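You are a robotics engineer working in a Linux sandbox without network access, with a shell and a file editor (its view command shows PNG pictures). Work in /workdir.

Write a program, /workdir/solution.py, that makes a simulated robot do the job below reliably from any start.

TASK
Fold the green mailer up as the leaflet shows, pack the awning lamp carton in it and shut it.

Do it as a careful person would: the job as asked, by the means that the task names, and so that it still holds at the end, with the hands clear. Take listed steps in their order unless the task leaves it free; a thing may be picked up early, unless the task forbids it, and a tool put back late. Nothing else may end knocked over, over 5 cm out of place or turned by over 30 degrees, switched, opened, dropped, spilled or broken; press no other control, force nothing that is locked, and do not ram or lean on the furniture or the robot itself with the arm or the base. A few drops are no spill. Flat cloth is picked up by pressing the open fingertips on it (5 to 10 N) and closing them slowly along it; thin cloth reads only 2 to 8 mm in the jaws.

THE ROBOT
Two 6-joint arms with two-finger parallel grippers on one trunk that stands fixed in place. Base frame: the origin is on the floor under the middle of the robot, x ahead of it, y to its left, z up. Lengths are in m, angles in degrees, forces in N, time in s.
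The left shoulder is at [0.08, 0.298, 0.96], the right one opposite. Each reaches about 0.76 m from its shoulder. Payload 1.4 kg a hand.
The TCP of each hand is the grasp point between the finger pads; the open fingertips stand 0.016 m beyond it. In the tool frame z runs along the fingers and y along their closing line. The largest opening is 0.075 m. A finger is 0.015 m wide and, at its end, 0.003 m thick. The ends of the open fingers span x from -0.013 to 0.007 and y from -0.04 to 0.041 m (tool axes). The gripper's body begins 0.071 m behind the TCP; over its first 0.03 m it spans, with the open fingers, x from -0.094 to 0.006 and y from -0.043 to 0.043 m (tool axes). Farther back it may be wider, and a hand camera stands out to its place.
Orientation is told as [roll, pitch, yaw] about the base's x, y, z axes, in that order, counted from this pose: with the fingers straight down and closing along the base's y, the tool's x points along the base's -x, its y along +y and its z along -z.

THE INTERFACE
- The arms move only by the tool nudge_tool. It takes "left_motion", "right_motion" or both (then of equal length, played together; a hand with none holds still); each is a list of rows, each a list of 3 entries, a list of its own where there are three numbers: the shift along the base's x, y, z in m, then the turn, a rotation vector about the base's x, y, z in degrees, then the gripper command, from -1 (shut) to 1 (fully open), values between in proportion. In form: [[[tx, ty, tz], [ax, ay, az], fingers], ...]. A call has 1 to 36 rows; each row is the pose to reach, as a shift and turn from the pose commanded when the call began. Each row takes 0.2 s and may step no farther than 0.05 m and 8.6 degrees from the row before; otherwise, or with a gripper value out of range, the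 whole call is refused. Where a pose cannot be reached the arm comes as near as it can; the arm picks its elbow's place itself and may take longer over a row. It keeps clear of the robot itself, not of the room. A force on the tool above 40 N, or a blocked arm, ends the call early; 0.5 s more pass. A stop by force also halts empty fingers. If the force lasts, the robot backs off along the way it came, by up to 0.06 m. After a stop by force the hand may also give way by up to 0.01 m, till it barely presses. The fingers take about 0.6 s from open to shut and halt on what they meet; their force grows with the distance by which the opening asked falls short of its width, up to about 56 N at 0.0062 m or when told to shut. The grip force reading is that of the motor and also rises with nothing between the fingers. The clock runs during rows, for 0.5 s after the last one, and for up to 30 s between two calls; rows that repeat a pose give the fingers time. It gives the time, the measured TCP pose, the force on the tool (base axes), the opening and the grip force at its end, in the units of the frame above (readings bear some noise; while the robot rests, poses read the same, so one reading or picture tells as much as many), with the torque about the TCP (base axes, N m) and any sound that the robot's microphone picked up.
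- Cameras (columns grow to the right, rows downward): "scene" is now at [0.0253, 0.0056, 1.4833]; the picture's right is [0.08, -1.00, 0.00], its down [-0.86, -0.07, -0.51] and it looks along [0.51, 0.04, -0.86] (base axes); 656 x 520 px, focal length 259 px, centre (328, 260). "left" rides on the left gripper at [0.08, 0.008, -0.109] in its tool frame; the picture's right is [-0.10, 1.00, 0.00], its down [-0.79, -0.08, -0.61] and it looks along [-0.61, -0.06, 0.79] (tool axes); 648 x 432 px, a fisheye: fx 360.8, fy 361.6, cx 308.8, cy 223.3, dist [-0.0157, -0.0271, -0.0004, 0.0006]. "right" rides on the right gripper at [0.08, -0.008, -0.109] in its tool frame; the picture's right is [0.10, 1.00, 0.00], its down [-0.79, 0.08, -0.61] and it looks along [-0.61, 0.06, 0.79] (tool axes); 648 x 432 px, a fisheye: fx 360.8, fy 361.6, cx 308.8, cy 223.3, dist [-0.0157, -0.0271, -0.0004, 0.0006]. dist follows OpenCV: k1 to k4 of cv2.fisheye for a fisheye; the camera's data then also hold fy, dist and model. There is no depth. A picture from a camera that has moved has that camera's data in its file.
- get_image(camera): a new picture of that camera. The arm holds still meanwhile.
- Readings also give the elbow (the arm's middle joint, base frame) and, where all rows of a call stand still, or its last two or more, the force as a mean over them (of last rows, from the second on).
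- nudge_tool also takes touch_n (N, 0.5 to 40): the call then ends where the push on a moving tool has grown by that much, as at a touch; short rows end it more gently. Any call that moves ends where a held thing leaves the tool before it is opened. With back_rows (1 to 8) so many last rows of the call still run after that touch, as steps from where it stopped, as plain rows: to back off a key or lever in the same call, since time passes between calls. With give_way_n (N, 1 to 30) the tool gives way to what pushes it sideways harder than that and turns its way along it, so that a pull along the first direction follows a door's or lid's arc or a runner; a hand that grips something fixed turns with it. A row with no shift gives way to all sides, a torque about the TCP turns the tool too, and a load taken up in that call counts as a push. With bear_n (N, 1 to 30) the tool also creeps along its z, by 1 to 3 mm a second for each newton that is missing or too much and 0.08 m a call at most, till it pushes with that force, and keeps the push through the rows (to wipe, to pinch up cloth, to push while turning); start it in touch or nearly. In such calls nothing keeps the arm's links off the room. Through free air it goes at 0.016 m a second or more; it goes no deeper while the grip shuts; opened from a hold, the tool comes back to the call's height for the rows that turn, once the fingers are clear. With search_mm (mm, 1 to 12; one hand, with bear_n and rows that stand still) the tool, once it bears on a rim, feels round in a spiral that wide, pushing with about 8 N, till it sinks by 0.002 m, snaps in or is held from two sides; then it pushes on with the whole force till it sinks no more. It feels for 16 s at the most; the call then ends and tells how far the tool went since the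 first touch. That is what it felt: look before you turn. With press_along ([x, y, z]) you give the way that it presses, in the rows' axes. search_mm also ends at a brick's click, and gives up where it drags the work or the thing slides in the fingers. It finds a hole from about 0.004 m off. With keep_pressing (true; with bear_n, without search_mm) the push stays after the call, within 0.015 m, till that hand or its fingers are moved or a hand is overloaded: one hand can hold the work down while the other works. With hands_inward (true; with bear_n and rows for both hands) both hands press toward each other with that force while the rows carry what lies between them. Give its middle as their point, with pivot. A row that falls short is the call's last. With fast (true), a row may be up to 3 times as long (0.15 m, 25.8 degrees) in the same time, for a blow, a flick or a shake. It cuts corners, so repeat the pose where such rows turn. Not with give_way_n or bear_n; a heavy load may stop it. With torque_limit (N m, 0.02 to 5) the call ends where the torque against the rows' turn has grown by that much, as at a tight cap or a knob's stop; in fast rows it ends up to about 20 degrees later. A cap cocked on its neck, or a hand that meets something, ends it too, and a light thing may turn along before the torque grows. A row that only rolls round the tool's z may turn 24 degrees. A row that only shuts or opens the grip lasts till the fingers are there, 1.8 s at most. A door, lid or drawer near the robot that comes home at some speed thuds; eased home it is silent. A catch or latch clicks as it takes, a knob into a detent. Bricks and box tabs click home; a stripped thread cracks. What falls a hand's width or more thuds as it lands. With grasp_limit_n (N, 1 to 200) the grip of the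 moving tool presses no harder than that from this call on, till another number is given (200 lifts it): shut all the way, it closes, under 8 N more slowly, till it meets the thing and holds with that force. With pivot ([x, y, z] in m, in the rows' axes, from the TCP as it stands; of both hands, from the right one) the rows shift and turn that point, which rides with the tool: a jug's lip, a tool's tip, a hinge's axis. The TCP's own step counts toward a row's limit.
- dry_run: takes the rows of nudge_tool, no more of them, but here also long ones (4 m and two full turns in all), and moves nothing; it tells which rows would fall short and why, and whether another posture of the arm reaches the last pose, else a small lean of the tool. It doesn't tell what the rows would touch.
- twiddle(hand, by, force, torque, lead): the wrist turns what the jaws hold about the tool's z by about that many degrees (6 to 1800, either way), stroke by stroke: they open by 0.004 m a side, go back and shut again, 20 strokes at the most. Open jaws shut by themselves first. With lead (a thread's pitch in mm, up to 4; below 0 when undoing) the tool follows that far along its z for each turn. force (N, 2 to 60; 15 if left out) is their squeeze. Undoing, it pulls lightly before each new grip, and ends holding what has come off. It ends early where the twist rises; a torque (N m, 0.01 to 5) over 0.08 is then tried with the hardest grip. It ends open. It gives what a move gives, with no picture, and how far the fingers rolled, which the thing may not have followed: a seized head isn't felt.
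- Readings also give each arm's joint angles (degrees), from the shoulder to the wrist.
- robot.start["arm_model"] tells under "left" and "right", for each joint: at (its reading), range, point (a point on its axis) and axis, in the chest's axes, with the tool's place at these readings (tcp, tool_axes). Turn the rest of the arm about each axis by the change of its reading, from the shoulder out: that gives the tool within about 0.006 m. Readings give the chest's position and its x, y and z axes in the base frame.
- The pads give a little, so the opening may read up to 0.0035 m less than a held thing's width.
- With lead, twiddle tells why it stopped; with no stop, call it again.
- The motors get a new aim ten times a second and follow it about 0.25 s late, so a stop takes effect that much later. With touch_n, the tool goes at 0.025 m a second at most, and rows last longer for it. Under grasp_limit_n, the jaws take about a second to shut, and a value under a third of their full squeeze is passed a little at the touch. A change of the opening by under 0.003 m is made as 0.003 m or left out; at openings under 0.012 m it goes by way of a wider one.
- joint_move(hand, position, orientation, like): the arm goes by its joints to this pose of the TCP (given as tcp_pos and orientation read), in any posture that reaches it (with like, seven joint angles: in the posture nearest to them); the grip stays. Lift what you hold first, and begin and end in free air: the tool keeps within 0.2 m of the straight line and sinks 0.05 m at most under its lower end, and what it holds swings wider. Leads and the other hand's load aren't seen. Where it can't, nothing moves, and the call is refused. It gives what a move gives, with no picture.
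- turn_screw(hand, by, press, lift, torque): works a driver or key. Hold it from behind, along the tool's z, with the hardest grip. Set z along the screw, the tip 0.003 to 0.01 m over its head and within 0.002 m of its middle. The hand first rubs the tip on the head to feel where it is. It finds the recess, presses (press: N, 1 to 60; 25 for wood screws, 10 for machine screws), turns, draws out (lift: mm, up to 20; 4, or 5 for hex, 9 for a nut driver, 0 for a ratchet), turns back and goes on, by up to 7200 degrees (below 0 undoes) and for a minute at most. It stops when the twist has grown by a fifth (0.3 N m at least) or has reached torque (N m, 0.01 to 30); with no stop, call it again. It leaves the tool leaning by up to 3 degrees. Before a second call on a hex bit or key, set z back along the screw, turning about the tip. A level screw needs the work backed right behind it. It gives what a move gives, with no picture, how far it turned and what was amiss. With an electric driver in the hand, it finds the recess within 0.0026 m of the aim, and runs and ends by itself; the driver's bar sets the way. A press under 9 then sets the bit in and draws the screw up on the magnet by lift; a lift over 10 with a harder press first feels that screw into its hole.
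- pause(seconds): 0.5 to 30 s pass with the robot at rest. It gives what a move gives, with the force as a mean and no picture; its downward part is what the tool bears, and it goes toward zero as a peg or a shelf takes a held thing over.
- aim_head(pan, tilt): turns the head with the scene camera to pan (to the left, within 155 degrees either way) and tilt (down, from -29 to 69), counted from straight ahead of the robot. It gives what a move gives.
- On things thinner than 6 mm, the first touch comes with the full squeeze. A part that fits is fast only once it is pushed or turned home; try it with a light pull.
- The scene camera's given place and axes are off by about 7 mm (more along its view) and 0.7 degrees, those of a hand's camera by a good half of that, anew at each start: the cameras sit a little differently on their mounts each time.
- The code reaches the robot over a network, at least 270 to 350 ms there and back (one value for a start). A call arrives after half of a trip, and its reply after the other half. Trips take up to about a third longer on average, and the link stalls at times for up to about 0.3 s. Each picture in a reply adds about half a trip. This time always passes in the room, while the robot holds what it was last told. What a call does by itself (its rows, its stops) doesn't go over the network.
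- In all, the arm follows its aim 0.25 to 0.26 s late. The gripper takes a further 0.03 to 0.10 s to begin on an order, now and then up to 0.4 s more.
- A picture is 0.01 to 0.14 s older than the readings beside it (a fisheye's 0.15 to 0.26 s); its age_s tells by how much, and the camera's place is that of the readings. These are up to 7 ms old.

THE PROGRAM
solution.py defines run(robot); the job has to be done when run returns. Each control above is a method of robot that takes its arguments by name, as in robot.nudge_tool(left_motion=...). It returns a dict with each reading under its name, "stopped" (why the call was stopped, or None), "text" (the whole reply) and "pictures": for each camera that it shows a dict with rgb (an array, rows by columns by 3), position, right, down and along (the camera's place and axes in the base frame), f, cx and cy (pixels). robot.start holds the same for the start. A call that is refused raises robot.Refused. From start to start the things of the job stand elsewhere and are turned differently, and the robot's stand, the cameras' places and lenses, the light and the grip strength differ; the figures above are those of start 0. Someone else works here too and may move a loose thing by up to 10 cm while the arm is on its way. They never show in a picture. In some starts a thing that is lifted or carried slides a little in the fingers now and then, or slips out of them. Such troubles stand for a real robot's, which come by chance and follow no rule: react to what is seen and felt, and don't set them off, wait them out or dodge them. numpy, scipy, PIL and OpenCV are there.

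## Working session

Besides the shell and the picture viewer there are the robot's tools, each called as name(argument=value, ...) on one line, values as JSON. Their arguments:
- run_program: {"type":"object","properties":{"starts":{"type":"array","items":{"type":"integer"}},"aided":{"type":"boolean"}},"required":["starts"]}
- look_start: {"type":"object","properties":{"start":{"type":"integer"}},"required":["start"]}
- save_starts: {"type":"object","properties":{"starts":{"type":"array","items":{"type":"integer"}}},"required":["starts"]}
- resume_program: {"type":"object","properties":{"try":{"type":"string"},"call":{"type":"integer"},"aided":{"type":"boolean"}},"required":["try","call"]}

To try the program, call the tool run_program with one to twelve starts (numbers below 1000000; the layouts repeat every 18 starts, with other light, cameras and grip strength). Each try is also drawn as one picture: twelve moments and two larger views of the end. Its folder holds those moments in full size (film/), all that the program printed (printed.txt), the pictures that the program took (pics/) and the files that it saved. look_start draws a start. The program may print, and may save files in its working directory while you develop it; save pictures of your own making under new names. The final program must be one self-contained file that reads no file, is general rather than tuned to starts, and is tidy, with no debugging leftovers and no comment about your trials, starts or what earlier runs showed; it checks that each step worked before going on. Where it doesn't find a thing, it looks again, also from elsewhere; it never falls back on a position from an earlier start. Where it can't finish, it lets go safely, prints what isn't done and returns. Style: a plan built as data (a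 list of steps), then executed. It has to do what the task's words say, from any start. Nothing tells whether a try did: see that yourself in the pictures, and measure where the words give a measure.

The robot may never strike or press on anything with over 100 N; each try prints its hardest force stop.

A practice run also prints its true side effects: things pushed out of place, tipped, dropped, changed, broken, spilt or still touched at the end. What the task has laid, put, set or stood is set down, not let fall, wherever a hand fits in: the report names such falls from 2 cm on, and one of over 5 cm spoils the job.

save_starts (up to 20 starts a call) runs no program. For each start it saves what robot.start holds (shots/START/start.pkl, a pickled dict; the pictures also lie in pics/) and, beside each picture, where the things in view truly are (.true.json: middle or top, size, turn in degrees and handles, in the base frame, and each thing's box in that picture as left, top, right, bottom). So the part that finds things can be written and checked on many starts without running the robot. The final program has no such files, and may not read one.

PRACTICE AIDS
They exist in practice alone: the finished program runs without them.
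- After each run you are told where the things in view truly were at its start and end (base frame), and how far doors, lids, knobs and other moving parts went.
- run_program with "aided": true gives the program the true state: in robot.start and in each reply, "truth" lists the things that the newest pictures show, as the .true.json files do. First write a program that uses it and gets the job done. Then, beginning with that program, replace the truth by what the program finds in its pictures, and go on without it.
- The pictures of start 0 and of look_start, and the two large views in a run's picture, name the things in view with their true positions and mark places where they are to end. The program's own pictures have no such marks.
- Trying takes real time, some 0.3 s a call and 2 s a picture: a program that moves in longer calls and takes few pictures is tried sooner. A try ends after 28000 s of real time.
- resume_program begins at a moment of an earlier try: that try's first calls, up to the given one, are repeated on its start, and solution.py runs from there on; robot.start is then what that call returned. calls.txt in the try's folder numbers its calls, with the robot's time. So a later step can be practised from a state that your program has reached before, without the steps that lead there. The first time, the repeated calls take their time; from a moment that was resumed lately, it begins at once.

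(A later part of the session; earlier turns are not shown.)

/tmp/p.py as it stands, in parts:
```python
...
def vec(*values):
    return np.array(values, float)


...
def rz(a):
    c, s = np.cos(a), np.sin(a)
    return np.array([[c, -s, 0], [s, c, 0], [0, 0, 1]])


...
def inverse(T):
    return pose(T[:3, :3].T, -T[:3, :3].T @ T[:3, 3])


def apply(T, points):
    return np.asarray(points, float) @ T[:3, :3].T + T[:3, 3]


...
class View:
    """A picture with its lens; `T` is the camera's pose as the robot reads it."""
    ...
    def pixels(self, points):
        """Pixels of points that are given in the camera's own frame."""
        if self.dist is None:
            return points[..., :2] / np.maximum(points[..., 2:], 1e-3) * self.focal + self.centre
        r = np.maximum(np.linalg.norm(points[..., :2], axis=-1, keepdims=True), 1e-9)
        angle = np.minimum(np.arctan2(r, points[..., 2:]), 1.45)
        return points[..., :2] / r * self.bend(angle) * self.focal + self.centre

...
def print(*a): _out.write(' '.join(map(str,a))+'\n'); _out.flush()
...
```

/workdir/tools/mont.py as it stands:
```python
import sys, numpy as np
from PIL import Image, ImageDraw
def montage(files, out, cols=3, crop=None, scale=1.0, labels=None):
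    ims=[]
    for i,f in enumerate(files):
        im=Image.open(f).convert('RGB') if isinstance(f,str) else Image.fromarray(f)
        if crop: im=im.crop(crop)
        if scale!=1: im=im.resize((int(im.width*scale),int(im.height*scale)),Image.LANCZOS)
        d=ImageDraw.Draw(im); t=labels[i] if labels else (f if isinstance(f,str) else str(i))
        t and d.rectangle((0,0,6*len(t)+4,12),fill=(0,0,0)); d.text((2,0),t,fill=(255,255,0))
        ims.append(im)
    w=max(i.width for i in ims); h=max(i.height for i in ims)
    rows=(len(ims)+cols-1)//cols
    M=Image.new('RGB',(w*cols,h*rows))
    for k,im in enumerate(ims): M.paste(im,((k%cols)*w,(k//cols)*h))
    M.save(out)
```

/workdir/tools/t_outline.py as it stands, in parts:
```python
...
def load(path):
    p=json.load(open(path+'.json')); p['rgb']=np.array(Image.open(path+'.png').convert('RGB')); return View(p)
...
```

```bash
cd /workdir; cat sim/world.py sim/run.py; ls shots shots/5 shots/5/pics; cat src/cam.py
```

```text
"""Stand-in for the robot and the mailer, for developing motions."""
import pickle,json,os,copy,mujoco
from scipy.spatial import ConvexHull
for f in ['kin','cam','model','body']: exec(open(f'/workdir/src/{f}.py').read())
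KP=vec(75,75,75,13,13,10); BAND=np.radians([0.4,0.88,0.95,1.05,0.95,1.0])
LONG={'front':'front wall','back':'back wall','lid':'lid','flap':'tuck flap'}
for s in SIDES: LONG.update({s+' front ear':s+' front ear',s+' back ear':s+' back ear',s+' outer':s+' outer wall',s+' top':s+' wall top',s+' inner':s+' inner wall',s+' wing':s+' lid wing'})
LENGTH={'front':.21,'back':.21,'lid':.193,'flap':.185,'ear':.058,'outer':.133,'top':.127,'inner':.127,'wing':.12}
def S(a): return ' '.join(f'{x:.6g}' for x in np.ravel(a))
def slab(rows): return np.array([(x,y,z) for z,x0,x1,y0,y1 in rows for x in (x0,x1) for y in (y0,y1)])
def boxv(c,h): return np.array(c)+np.array([(a,b,d) for a in(-1,1) for b in(-1,1) for d in(-1,1)])*h
def cyl(a,b,r,n=10):
    a,b=vec(*a),vec(*b); R=aim(b-a,(0.3,0.9,0.2)); ring=np.array([R@vec(np.cos(t),np.sin(t),0)*r for t in np.arange(n)*2*np.pi/n]); return np.vstack([a+ring,b+ring])
FINGER=[slab([(0.016,-.0076,.006,0,.0025),(-.0111,-.026,.006,0,.0073)]),slab([(-.0111,-.026,.006,.0002,.0073),(-.033,-.045,.006,.0008,.016)]),slab([(-.033,-.045,.006,.0008,.016),(-.055,-.075,.006,.001,.025),(-.07,-.094,.006,.001,.027)])]
def layout(i):
    T={}
    for c in ['scene','left','right']:
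        for t in json.load(open(f'/workdir/shots/{i%18}/pics/000_{c}.true.json'))['things']: T[t['name']]=t
    return T
class World:
    class Refused(Exception): pass
    def __init__(self,start,aided=True,seed=None,place=None,angles={},**par):
        rng=self.rng=np.random.default_rng(start if seed is None else seed); self.aided=aided
        P=self.P=dict(k=rng.uniform(.8,1.3),mu_f=rng.uniform(.48,.62),mu_c=rng.uniform(.42,.5),neg=-175,limit=175,sett=rng.uniform(.58,.6),offs=1.0,imp=10,noslip=3,click=12,mass=0.48); P.update(par)
        self.start0=pickle.load(open(f'/workdir/shots/{start%18}/start.pkl','rb')); L=layout(start)
        m=L['green mailer']; x,y,yaw=place or (*m['centre'][:2],m['yaw']); self.meshes=[]; self.look={}
        def geom(name,V,colour,attr): self.meshes.append(f'<mesh name="{name}" vertex="{S(V)}"/>'); self.look[name]=(V,colour); return f'<geom name="{name}" type="mesh" mesh="{name}" {attr}/>'
        def panel(n):
            parent,pt,ax,outline=PANELS[n]; o=np.array(outline); V=np.array([(*p,z) for p in o for z in (0,CARD)])
            area=abs(np.sum(o[:,0]*np.roll(o[:,1],-1)-o[:,1]*np.roll(o[:,0],-1)))/2
            j=f'<joint name="{n}" pos="{S((*pt,CARD/2))}" axis="{S((*ax,0))}" range="{P["neg"]} {P["limit"]}" armature="2e-5" solreflimit="0.005 1" solimpfriction="0.99 0.99 0.001"/>' if parent else '<freejoint name="floor"/>'
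            at='' if parent else f'pos="{x} {y} 0.7401" euler="0 0 {yaw}"'
            return f'<body name="{n}" {at}>'+j+geom(n,V,(62,128,78),f'mass="{area*P["mass"]}" friction="{P["mu_c"]}" contype="1" conaffinity="1"')+''.join(panel(c) for c in PANELS if PANELS[c][0]==n)+'</body>'
        def arm(s):
            bit=2 if s=='left' else 4; A=f'contype="{bit}" conaffinity="{7-bit}" mass="0.001" priority="1" friction="0.5"'; dark=(38,38,40); k=[0]
            def g(V,a=A,c=dark): k[0]+=1; return geom(f'{s}{k[0]}',V,c,a)
            def J(i,pos,ax,mass): return f'<body name="{s}L{i}" pos="{S(pos)}" gravcomp="1"><inertial pos="0 0 0" mass="{mass}" diaginertia="1e-3 1e-3 1e-3"/><joint name="{s}J{i}" axis="{ax}" armature="{0.05 if i<3 else 0.01}" damping="{KP[i]*0.09}" frictionloss="{KP[i]*BAND[i]}" solimpfriction="0.999 0.999 0.001" solreffriction="0.005 1"/>'
            F=''.join(f'<body name="{s}F{i}" gravcomp="1"><inertial pos="0 0 0" mass="0.05" diaginertia="2e-5 2e-5 2e-5"/><joint name="{s}F{i}" type="slide" axis="0 {sg} 0" range="-0.002 0.0375" armature="0.3" damping="30"/>'+''.join(g(V*(1,sg,1),A.replace('"0.5"',f'"{P["mu_f"]} 0.003" condim="4"')) for V in FINGER)+'</body>' for i,sg in enumerate((1,-1)))
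            hand=g(boxv((-.044,0,-.08),(.05,.043,.01)))+g(cyl((-.044,0,-.09),(-.044,0,-.195),.03))+g(boxv((-.083,0,-.101),(.014,.012,.011)))+g(boxv((.035,0,-.119),(.05,.006,.005)))+g(boxv((.092,-.008*MIRROR[s],-.121),(.011,.011,.011)))
            return (J(0,arm_base(s),'0 0 1',1)+J(1,(.02,0,0),'0 1 0',1)+g(cyl((0,0,0),(0,0,.264),.04),'contype="0" conaffinity="0"',(230,225,220))+J(2,(0,0,.264),'0 1 0',.8)+g(cyl((0,0,0),(.22,0,.05),.035),A,(230,225,220))
                +J(3,(.245,0,.06),'0 1 0',.5)+g(cyl((0,-.035,0),(0,.035,0),.03))+g(cyl((.04,0,-.074),(.092,0,-.074),.029))+J(4,(0,0,-.074),'-1 0 0',.3)+J(5,(0,0,0),'0 0 -1',.3)
                +f'<body name="{s}T" pos="{S(DOWN@WRIST_TO_TCP)}" quat="0 0 1 0" gravcomp="1"><inertial pos="-0.04 0 -0.1" mass="0.3" diaginertia="5e-4 5e-4 5e-4"/>'+hand+F+'</body>'*7)
        def loose(n,t,half,mass,col): return f'<body name="{n}" pos="{t["centre"][0]} {t["centre"][1]} {0.7435+half[2]}" euler="0 0 {t["yaw"]}"><freejoint name="{n}"/>'+geom(n,boxv((0,0,0),half),col,f'mass="{mass}" friction="0.5"')+'</body>'
        things=loose('carton',L['awning lamp carton'],(.065,.026,.016),.08,(225,200,60))
        if 'drill bit' in L: things+=loose('bit',L['drill bit'],(.052,.003,.003),.02,(90,70,40))
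        self.look['table']=(boxv((.5,.05,.72),(.42,.7,.02)),(205,168,120)); self.look['platform']=(boxv((-.05,0,.825),(.195,.42,.027)),(50,50,52))
        bodies=panel('floor')+arm('left')+arm('right')
        xml=f'''<mujoco><option timestep="0.002" cone="elliptic" impratio="{P['imp']}" integrator="implicitfast" noslip_iterations="{P['noslip']}"><flag multiccd="enable"/></option>
<default><geom solref="0.005 1" solimp="0.95 0.99 0.001"/></default><asset>{''.join(self.meshes)}</asset><worldbody><geom name="table" type="plane" size="2 2 0.1" pos="0 0 0.74" friction="{P['mu_c']}"/>{bodies}{things}</worldbody>
<contact>{''.join(f'<pair geom1="table" geom2="{s}{k}" friction="1 1 0.003 0.0001 0.0001" solref="0.005 1" solimp="0.95 0.99 0.001"/>' for s in SIDES for k in (1,4))}{''.join(f'<exclude body1="{s} outer" body2="{s} inner"/>' for s in SIDES)}</contact>
<equality>{'<weld body1="floor" solref="0.01 1"/>' if P.get('weld') else ''}{''.join(f'<joint joint1="{s}F0" joint2="{s}F1" solref="0.005 1" solimp="0.99 0.999 0.001"/>' for s in SIDES)}</equality>
<actuator>{''.join(f'<position joint="{s}J{i}" kp="{KP[i]}"/>' for s in SIDES for i in range(6))}{''.join(f'<position joint="{s}F{i}" kp="18000" forcelimited="true" forcerange="-56 56"/>' for s in SIDES for i in range(2))}</actuator></mujoco>'''
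        m=self.m=mujoco.MjModel.from_xml_string(xml); d=self.d=mujoco.MjData(m)
        self.names=[n for n in PANELS if n!='floor']; self.jid=np.array([m.joint(n).id for n in self.names]); self.qa=m.jnt_qposadr[self.jid]; da=m.jnt_dofadr[self.jid]
        self.K=np.array([LENGTH[n.split()[-1]]*(P.get('kk',2) if ' ' not in n else 1) for n in self.names])*P['k']; m.jnt_stiffness[self.jid]=self.K; m.dof_damping[da]=self.K*0.03; m.dof_frictionloss[da]=self.K*np.radians(P.get('band',2.5))
        self.set=np.zeros(len(self.names)); self.latched={s:False for s in SIDES}
        for n,a in angles.items(): i=self.names.index(n); d.qpos[self.qa[i]]=self.set[i]=np.radians(a)
        self.aq={s:m.joint(s+'J0').qposadr[0] for s in SIDES}; self.cmd={}; self.aim={}; self.goal={}; self.grip={}; self.limit={}; self.gpos={}; self.dq={}; self.wob={}; self.mount={}; self.camerr={}
        for k,s in enumerate(SIDES):
            self.dq[s]=np.radians(rng.normal(0,1,6)*[1,.7,.9,1.8,2.5,3])*P['offs']; self.wob[s]=rng.normal(0,1,(6,6))*np.radians(.25)*P['offs']
            self.cmd[s]=read_pose(self.start0,s); q=self.q0=solve(s,self.cmd[s])[0]; self.aim[s]=q.copy(); self.goal[s]=q.copy(); d.qpos[self.aq[s]:self.aq[s]+6]=q+self.off(s,q); d.qpos[self.aq[s]+6:self.aq[s]+8]=.0375
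            self.grip[s]=self.gpos[s]=.075; self.limit[s]=56
            self.mount[s]=inverse(self.cmd[s])@View(self.start0['pictures'][s]).T; self.camerr[s]=pose(turn(rng.normal(0,.004,3)*P['offs']),rng.normal(0,.002,3)*P['offs'])
        self.camerr['scene']=pose(turn(rng.normal(0,.007,3)*P['offs']),rng.normal(0,.004,3)*P['offs']); self.head=list(self.start0['head pan, tilt']); self.sceneT=View(self.start0['pictures']['scene']).T
        self.events=[]; self.film=[]; self.rays={}; self.calls=0; self.hard=0; self.touched=set(); self.sound=[]; self.ontick=None; self.peak=np.zeros(len(self.names))
        self.planes={}
        for n,(V,c) in self.look.items(): e=np.unique(ConvexHull(V).equations.round(6),axis=0); self.planes[n]=(e,V.mean(0),np.linalg.norm(V-V.mean(0),axis=1).max(),vec(*c))
        self.wait(0.3); self.d.time=0; self.origin={n:self.body(n) for n in ('carton','bit') if n in self.look}
        self.start=self.reply(None); self.start['pictures']={c:self.picture(c) for c in ('scene','left','right')}
    def off(self,s,q): return self.dq[s]+self.wob[s]@np.sin(q)
    def body(self,n): b=self.d.body(n); return pose(b.xmat.reshape(3,3),b.xpos)
    def q(self,s): t=self.d.qpos[self.aq[s]:self.aq[s]+6]; return t-self.off(s,t-self.dq[s])
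    def opening(self,s): return float(self.d.qpos[self.aq[s]+6:self.aq[s]+8].sum())
    def angles(self): return dict(zip(self.names,np.degrees(self.d.qpos[self.qa])))
    def tick(self):
        m,d=self.m,self.d; th=d.qpos[self.qa]; y=np.radians(15); c=self.P['sett']; self.peak=np.maximum(self.peak,th)
        self.set=np.where(th>y,np.maximum(self.set,c*(th-y)),np.where(th<-y,np.minimum(self.set,c*(th+y)),self.set))
        back=np.radians(18); self.set=np.where(self.set>0,np.minimum(self.set,np.maximum(th+back,0)),np.maximum(self.set,np.minimum(th-back,0)))
        m.qpos_spring[self.qa]=self.set
        for n,a in self.P.get('pin',{}).items(): i=self.names.index(n); m.qpos_spring[self.qa[i]]=np.radians(a); m.jnt_stiffness[self.jid[i]]=6
        for k,s in enumerate(SIDES):
            ii=[self.names.index(f'{s} {n}') for n in ('outer','top','inner')]; a=np.degrees(th[ii])
            if not self.latched[s] and abs(a[0]-90)<self.P['click'] and abs(a.sum()-270)<self.P['click']*.7: self.latched[s]=True; m.jnt_stiffness[self.jid[ii]]=8; self.sound.append('click'); self.note(s+' click')
            if self.latched[s]: m.qpos_spring[self.qa[ii]]=np.pi/2
            self.aim[s]+=(self.goal[s]-self.aim[s])*0.13; d.ctrl[6*k:6*k+6]=self.aim[s]+self.off(s,self.aim[s])
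            lim=self.limit[s]; w=self.opening(s); want=self.grip[s]-(0.0062 if self.grip[s]<1e-4 else 0); rate=0.02*(0.125 if lim>=56 or want>self.gpos[s] else 0.075 if lim>=8 else 0.025)
            self.gpos[s]=max(self.gpos[s]+np.clip(want-self.gpos[s],-rate,rate),w-0.0065); d.ctrl[12+2*k:14+2*k]=self.gpos[s]/2; m.actuator_forcerange[12+2*k:14+2*k]=(-min(lim,56),56)
        mujoco.mj_step(m,d,10)
        if self.ontick: self.ontick(self)
        if getattr(self,'cut',None) and round(d.time/0.02)%self.cut[0]==0: self.section(*self.cut[1:])
    def wait(self,t):
        for _ in range(int(round(t/0.02))): self.tick()
    def note(self,t): self.events.append(f'{self.d.time:.0f}s call {self.calls}: {t}')
    def wrench(self,s): q=self.q(s); J=jacobian(s,q); return -np.linalg.solve(J@J.T+1e-5*np.eye(6),J@(KP*(self.aim[s]-q)))
    def load(self,s):
        mujoco.mj_rnePostConstraint(self.m,self.d); b=self.m.body(s+'L0').id; return float(np.linalg.norm(self.d.cfrc_ext[b:b+9,3:].sum(0)))
    def contacts(self):
        out={}; f=np.zeros(6)
        for i,c in enumerate(self.d.contact):
            a,b=sorted((self.m.geom(c.geom1).name,self.m.geom(c.geom2).name)); mujoco.mj_contactForce(self.m,self.d,i,f)
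            if f[0]>0.02: out[a,b]=out.get((a,b),0)+f[0]
        return out
    def reply(self,stopped,text=''):
        r=dict(stopped=stopped,text=text+' '.join(self.sound),time_s=round(self.d.time,1)); self.sound=[]; r['head pan, tilt']=list(self.head)
        for k,s in enumerate(SIDES):
            q=self.q(s); T=forward(s,q); W=self.wrench(s); g=MIRROR[s]; a=np.degrees(q)
            r.update({s+'_tcp_pos':T[:3,3].round(4).tolist(),s+'_orientation':Rotation.from_matrix(T[:3,:3]@DOWN).as_euler('xyz',degrees=True).round(1).tolist(),s+'_wrist_force':W[:3].round(1).tolist(),s+'_moment':W[3:].round(2).tolist(),
                s+'_opening':round(max(0,self.opening(s)),4),s+'_gripper_force':round(max(0,-self.d.actuator_force[12+2*k]),1),s+'_joint angles':np.round([g*a[0],a[1],0,a[2]+90,a[3]+90,g*a[4]+90,g*a[5]],1).tolist()})
        if self.aided:
            def thing(n,T,h): return dict(name=n,centre=apply(T,(0,0,h)).tolist(),yaw=np.degrees(np.arctan2(T[1,0],T[0,0])),tilt=round(np.degrees(np.arccos(min(1,T[2,2])))))
            r['truth']=[thing('green mailer',self.body('floor'),CARD/2),thing('awning lamp carton',self.body('carton'),0)]+[dict(name='green mailer '+LONG[n],now=round(a,1)) for n,a in self.angles().items()]
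        r['pictures']={}; return r
    def shortfall(self,P,G):
        Q={}
        for s in SIDES:
            Q[s],room=solve(s,P[s])
            if room<-0.003: return Q,f'{s}: out of reach {np.degrees(Q[s]).round()}'
        B={s:balls(s,Q[s],G[s]) for s in SIDES}
        for s in SIDES:
            if body_clearance(s,B[s])<0: return Q,f"{s}: the arm would meet the robot's body"
        return Q,('the arm would meet the other arm' if arm_clearance(B['left'],B['right'])<-0.005 else None)
    def nudge_tool(self,left_motion=None,right_motion=None,grasp_limit_n=None):
        M={s:r for s,r in zip(SIDES,(left_motion,right_motion)) if r}; n=len(next(iter(M.values()))); self.calls+=1
        assert 1<=n<=36 and all(len(r)==n for r in M.values())
        C=dict(self.cmd); rows={s:[pose(turn(np.radians(a))@C[s][:3,:3],C[s][:3,3]+t) for t,a,g in r] for s,r in M.items()}
        for s in M:
            for A,B in zip([C[s]]+rows[s],rows[s]):
                dd,a=gap(A,B)
                if dd>0.0501 or a>np.radians(8.61): raise self.Refused('row too long')
            if any(abs(g)>1 for _,_,g in M[s]): raise self.Refused('gripper value')
            if grasp_limit_n: self.limit[s]=grasp_limit_n
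        self.wait(0.18); stopped=None; text=''; short=[]; G0={s:self.opening(s) for s in SIDES}
        for i in range(n):
            P={s:rows[s][i] if s in M else C[s] for s in SIDES}; only=all(gap(P[s],self.cmd[s])[0]<1e-6 and gap(P[s],self.cmd[s])[1]<1e-5 for s in M); changed=False
            for s in M: g=(M[s][i][2]+1)*0.0375; changed|=abs(g-self.grip[s])>1e-4; self.grip[s]=g
            Q,why=self.shortfall(P,G0)
            if why:
                short.append(i+1); reason=why
                Q={s:np.clip(Q[s],JOINT_LOW,JOINT_HIGH) if 'reach' in why and s in Q else self.goal[s] for s in SIDES}; P={s:forward(s,Q[s]) if s in M else P[s] for s in SIDES}
            A=dict(self.goal); self.cmd=P; steps=max(10,int(max(np.abs(Q[s]-A[s]).max() for s in M)/0.025))
            for k in range(steps+(80 if only and changed else 0)):
                if k>=steps and all(abs(self.d.qvel[self.m.joint(s+'F0').dofadr[0]])<0.003 for s in M): break
                for s in M: self.goal[s]=A[s]+(Q[s]-A[s])*min(1,(k+1)/steps)
                self.tick()
                if k%5==4:
                    for s in M:
                        F=self.load(s); lag=gap(forward(s,self.aim[s]),forward(s,self.q(s)))[0]; slow=np.abs(self.d.qvel[self.m.joint(s+'J0').dofadr[0]:][:6]).max()<0.2; self.hard=max(self.hard,F); self.lag=max(getattr(self,'lag',0),lag); F=min(F,np.linalg.norm(self.wrench(s)[:3])+5)
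                        if F>38 or (slow and np.abs(self.aim[s]-self.q(s)).max()>0.265): stopped=f'stopped in row {i+1} ({s}): {F:.0f} N, lag {lag:.3f} '+' '.join(f'{a}|{b}:{f:.0f}' for (a,b),f in sorted(self.contacts().items(),key=lambda x:-x[1])[:5]).replace('left','L').replace('right','R')+f' W{self.wrench(s).round(1)}'
                    if stopped: break
            if stopped:
                self.note(stopped)
                for s in SIDES: self.goal[s]=self.q(s); self.cmd[s]=forward(s,self.goal[s])
                break
            if short: break
        if short: text=''.join(f"{s} hand out of reach, approached as far as the arm can: rows {', '.join(map(str,short))} ({reason})\n" for s in M)
        self.wait(0.5); r=self.reply(stopped,text+(stopped or '')); self.wait(0.18); return r
    def pause(self,seconds):
        self.calls+=1; self.wait(min(seconds,3)+0.35); self.d.time+=max(0,seconds-3); th=self.d.qpos[self.qa]
        if seconds>3: c=(self.P['sett']+0.075*min(1,seconds/30))*(th-np.radians(15)); self.set=np.where((th>0.3)&(self.set>0),np.maximum(self.set,c),self.set)
        return self.reply(None)
    def aim_head(self,pan,tilt):
        self.calls+=1; H=lambda p,t: pose(rz(np.radians(p))@ry(np.radians(t)),(0,0,1.51)); self.sceneT=H(pan,tilt)@inverse(H(*self.head))@self.sceneT; self.head=[pan,tilt]; self.wait(1); return self.reply(None)
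    def get_image(self,camera): self.calls+=1; self.wait(0.25); r={k:v for k,v in self.reply(None).items() if k in('truth','text','stopped')}; r['pictures']={camera:self.picture(camera)}; self.wait(0.25); return r
    def picture(self,c):
        p=dict(self.start0['pictures'][c]); T=self.sceneT if c=='scene' else forward(c,self.q(c))@self.mount[c]; p.update(position=T[:3,3],right=T[:3,0],down=T[:3,1],along=T[:3,2])
        if c not in self.rays: h,w=p['rgb'].shape[:2]; self.rays[c]=View(p).rays(np.dstack(np.meshgrid(np.arange(w),np.arange(h)))).astype(np.float32)
        if self.P.get('blind'): p['rgb']=p['rgb']*0; return p
        p['rgb']=self.render((T if c=='scene' else self.body(c+'T')@self.mount[c])@self.camerr[c],self.rays[c],hide=(c+'10',c+'11') if c!='scene' else ()); return p
    def render(self,T,rays,hide=()):
        h,w=rays.shape[:2]; D=rays.reshape(-1,3); depth=np.full(len(D),9,np.float32); img=np.full((len(D),3),150,np.float32); sun=unit((-.3,.35,1))
        coarse=rays[4::8,4::8]; cell=(np.minimum(np.arange(h)//8,coarse.shape[0]-1)[:,None]*coarse.shape[1]+np.minimum(np.arange(w)//8,coarse.shape[1]-1)).ravel(); coarse=coarse.reshape(-1,3)
        def cast(d,n,b):
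            a=d@n.T; t=b/np.where(np.abs(a)<1e-9,1e-9,a); enter=np.where(a<0,t,-9); k=enter.argmax(1); t0=enter[np.arange(len(k)),k]; return t0,k,(t0<np.where(a>=0,t,9).min(1))&(t0>0.004)
        for name,(e,c,r,col) in self.planes.items():
            if name in hide: continue
            B=np.eye(4) if name in('table','platform') else self.body(self.m.body(self.m.geom(name).bodyid[0]).name); C=inverse(B)@T
            n=(e[:,:3]@C[:3,:3]).astype(np.float32); b=(-e[:,3]-e[:,:3]@C[:3,3]).astype(np.float32); far=np.linalg.norm(c-C[:3,3])+r
            fat=b+np.float32(far*0.03); idx=np.flatnonzero((cast(coarse,n,fat)[2]|(fat.min()>-0.005))[cell])
            if not len(idx): continue
            t,k,hit=cast(D[idx],n,b); hit&=t<depth[idx]; N=e[:,:3]@B[:3,:3].T
            depth[idx[hit]]=t[hit]; img[idx[hit]]=(col*(0.55+0.45*np.maximum(N@sun,0)+0.1*N[:,0]**2)[:,None])[k[hit]]
        return np.clip(cv2.GaussianBlur(img.reshape(h,w,3),(0,0),0.7),0,255).astype(np.uint8)
    def shot(self,eye=(-.35,-.45,.4),size=(330,250),f=420,at=(0,0.03,0.05)):
        B=self.body('floor'); B=pose(rz(np.arctan2(B[1,0],B[0,0])),(B[0,3],B[1,3],.74)); e=apply(B,eye); R=aim(apply(B,at)-e,(0,0,-1))@rz(-np.pi/2)
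        X,Y=np.meshgrid(np.arange(size[0])-size[0]/2,np.arange(size[1])-size[1]/2); rays=np.dstack([X/f,Y/f,np.ones_like(X)]); rays/=np.linalg.norm(rays,axis=2,keepdims=True)
        return self.render(pose(R,e),rays.astype(np.float32),hide=('platform','left12','left13','right12','right13'))
    def section(self,axis,centre,sides,names,scale=900):
        """cross-section sketch: axis 0 = u-z, 1 = v-z"""
        B=self.body('floor'); B=inverse(pose(rz(np.arctan2(B[1,0],B[0,0])),(B[0,3],B[1,3],.74))); w,h=190,170; img=np.full((h,w,3),255,np.uint8)
        def px(P): return np.column_stack([(P[:,axis]-centre)*scale+w/2,h-8-P[:,2]*scale])
        def draw(V,c): cv2.polylines(img,[cv2.convexHull(np.int32(px(V)*8))],True,c,1,cv2.LINE_AA,3)
        cv2.line(img,(0,h-8),(w,h-8),(150,110,60))
        for n in names: draw(apply(B@self.body(n),self.look[n][0]),(0,130,0) if 'ear' not in n else (230,150,0))
        for s in sides:
            for k in range(1,8):
                g=self.m.geom(f'{s}{k}'); draw(apply(B@self.body(self.m.body(g.bodyid[0]).name),self.look[g.name][0]),(0,0,0))
            a=self.job_.arms[s] if hasattr(self,'job_') else None
        C=self.contacts(); t=[f"{a.replace('right','R').replace('left','L')[:9]}|{b.replace('right','R').replace('left','L')[:9]} {f:.0f}" for (a,b),f in sorted(C.items(),key=lambda x:-x[1]) if f>0.8 and 'table' not in (a,b)][:3]
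        for i,x in enumerate([f'{self.d.time:.1f}']+t): cv2.putText(img,x,(2,9+10*i),cv2.FONT_HERSHEY_PLAIN,0.75,(200,0,0))
        self.cuts=getattr(self,'cuts',[])+[img]
"""usage: run.py prog.py start [k=v ...]"""
import sys,time,os
sys.path[:0]=['/workdir/sim','/workdir/tools']
from world import *
from mont import montage
def trial(prog,start,out=None,extra={},**par):
    W=World(start,**par); out=out or f'/tmp/sim{start}'; os.makedirs(out,exist_ok=True); src=open(prog).read(); os.chdir(out)
    G={'SIM':W,**extra}; exec(compile(src,prog,'exec'),G); W.job=G['run'](W); return W,G
if __name__=='__main__':
    par={k:(v if k in('st','arm') else eval(v)) for k,v in (a.split('=',1) for a in sys.argv[3:])}; t=time.time(); par.setdefault('film',1); par.setdefault('blind',1); keep=par.pop('keep',20)
    if 'st' in par: par['angles']=json.load(open('/workdir/sim/states.json'))[str(par.pop('st'))]
    W,G=trial(os.path.abspath(sys.argv[1]),int(sys.argv[2]),**par)
    print(open('log.txt').read()); print('sim',round(W.d.time),'real',round(time.time()-t),{k:round(v,2) for k,v in W.P.items() if k in('k','mu_f','mu_c','sett')})
    if W.film: montage([f for _,f in W.film][-keep:],'/workdir/out/film.png',cols=4,labels=[l for l,_ in W.film][-keep:])
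    if getattr(W,'cuts',None): montage(W.cuts[-35:],'/workdir/out/cut.png',cols=7,labels=['']*35)
shots:
0
1
10
11
12
13
14
15
16
17
2
22
25
3
4
40
43
5
58
6
61
7
76
79
8
9
94
97

shots/5:
pics
start.pkl

shots/5/pics:
000_left.json
000_left.png
000_left.true.json
000_right.json
000_right.png
000_right.true.json
000_scene.json
000_scene.png
000_scene.true.json


class View:
    """A picture with its lens; `T` is the camera's pose as the robot reads it."""

    def __init__(self, picture):
        self.rgb = np.asarray(picture["rgb"])
        axes = np.column_stack([picture["right"], picture["down"], picture["along"]])
        self.T = pose(Rotation.from_matrix(axes).as_matrix(), picture["position"])
        self.focal = vec(picture["f"], picture.get("fy", picture["f"]))
        self.centre = vec(picture["cx"], picture["cy"])
        self.dist = np.asarray(picture["dist"]) if picture.get("model") == "fisheye" else None

    def bend(self, angle):
        a2 = angle * angle
        return angle * (1 + a2 * (self.dist[0] + a2 * (self.dist[1] + a2 * (self.dist[2] + a2 * self.dist[3]))))

    def pixels(self, points):
        """Pixels of points that are given in the camera's own frame."""
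        if self.dist is None:
            return points[..., :2] / np.maximum(points[..., 2:], 1e-3) * self.focal + self.centre
        r = np.maximum(np.linalg.norm(points[..., :2], axis=-1, keepdims=True), 1e-9)
        angle = np.minimum(np.arctan2(r, points[..., 2:]), 1.45)
        return points[..., :2] / r * self.bend(angle) * self.focal + self.centre

    def rays(self, pixels):
        """Directions, in the camera's own frame, in which pixels look."""
        xy = (np.asarray(pixels, float) - self.centre) / self.focal
        if self.dist is None:
            d = np.concatenate([xy, np.ones_like(xy[..., :1])], -1)
            return d / np.linalg.norm(d, axis=-1, keepdims=True)
        r = np.maximum(np.linalg.norm(xy, axis=-1, keepdims=True), 1e-9)
        grid = np.linspace(0, 1.45, 300)
        angle = np.interp(r, self.bend(grid), grid)
        return np.concatenate([xy / r * np.sin(angle), np.cos(angle)], -1)
```

```bash
cd /workdir; cat tools/mont.py; python3 - <<'E'
import sys; sys.path.insert(0,'tools')
from mont import montage
from PIL import Image
import numpy as np
ims=[np.array(Image.open(f'shots/{s}/pics/000_scene.png').convert('RGB'))[20:400,80:580] for s in (5,8,14,7,9,11)]
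montage(ims,'out/m.png',cols=3,labels=['5','8','14','7','9','11'])
E
```

```text
import sys, numpy as np
from PIL import Image, ImageDraw
def montage(files, out, cols=3, crop=None, scale=1.0, labels=None):
    ims=[]
    for i,f in enumerate(files):
        im=Image.open(f).convert('RGB') if isinstance(f,str) else Image.fromarray(f)
        if crop: im=im.crop(crop)
        if scale!=1: im=im.resize((int(im.width*scale),int(im.height*scale)),Image.LANCZOS)
        d=ImageDraw.Draw(im); t=labels[i] if labels else (f if isinstance(f,str) else str(i))
        t and d.rectangle((0,0,6*len(t)+4,12),fill=(0,0,0)); d.text((2,0),t,fill=(255,255,0))
        ims.append(im)
    w=max(i.width for i in ims); h=max(i.height for i in ims)
    rows=(len(ims)+cols-1)//cols
    M=Image.new('RGB',(w*cols,h*rows))
    for k,im in enumerate(ims): M.paste(im,((k%cols)*w,(k//cols)*h))
    M.save(out)
```

View /workdir/out/m.png

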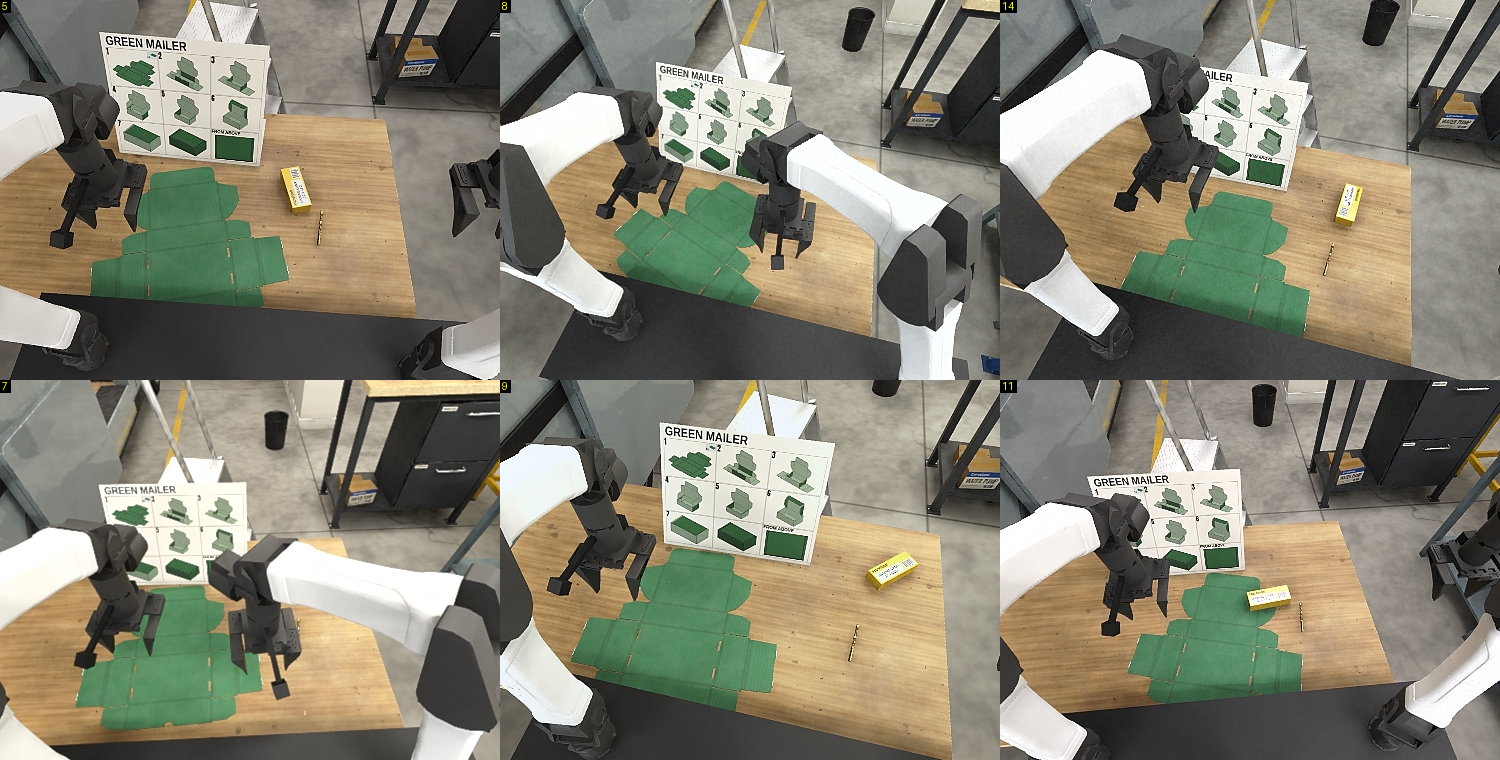

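```bash
cd /workdir; python3 - <<'E'
import pickle
for f in ['kin','cam']: exec(open(f'src/{f}.py').read())
from scipy.optimize import least_squares
for s,px in ((9,[(240,62),(415,83),(390,206),(246,180)]),(5,[(180,53),(350,63),(340,186),(200,170)])):
    V=View(pickle.load(open(f'shots/{s}/start.pkl','rb'))['pictures']['scene'])
    def pts(x):
        c=vec(x[0],x[1],0.745); R=rz(x[2]); up=R@vec(np.sin(x[3]),0,np.cos(x[3]))*x[5]; w=R[:,1]*x[4]/2
        return np.array([c+w+up,c-w+up,c-w,c+w])
    r=least_squares(lambda x:(V.pixels(apply(inverse(V.T),pts(x)))-px).ravel(),[.62,.1,0,.3,.42,.3])
    print(s,r.x.round(3),np.degrees(r.x[2:4]).round(),r.fun.round(1))
E
```

```text
9 [0.628 0.189 0.014 0.468 0.417 0.3  ] [ 1. 27.] [ 0.2 -0.7  0.6  0.8 -0.6 -1.1 -0.3  1. ]
5 [ 0.626  0.233 -0.033  0.542  0.423  0.3  ] [-2. 31.] [ 0.1 -1.3  0.1  1.3 -0.1 -1.4 -0.1  1.4]
```

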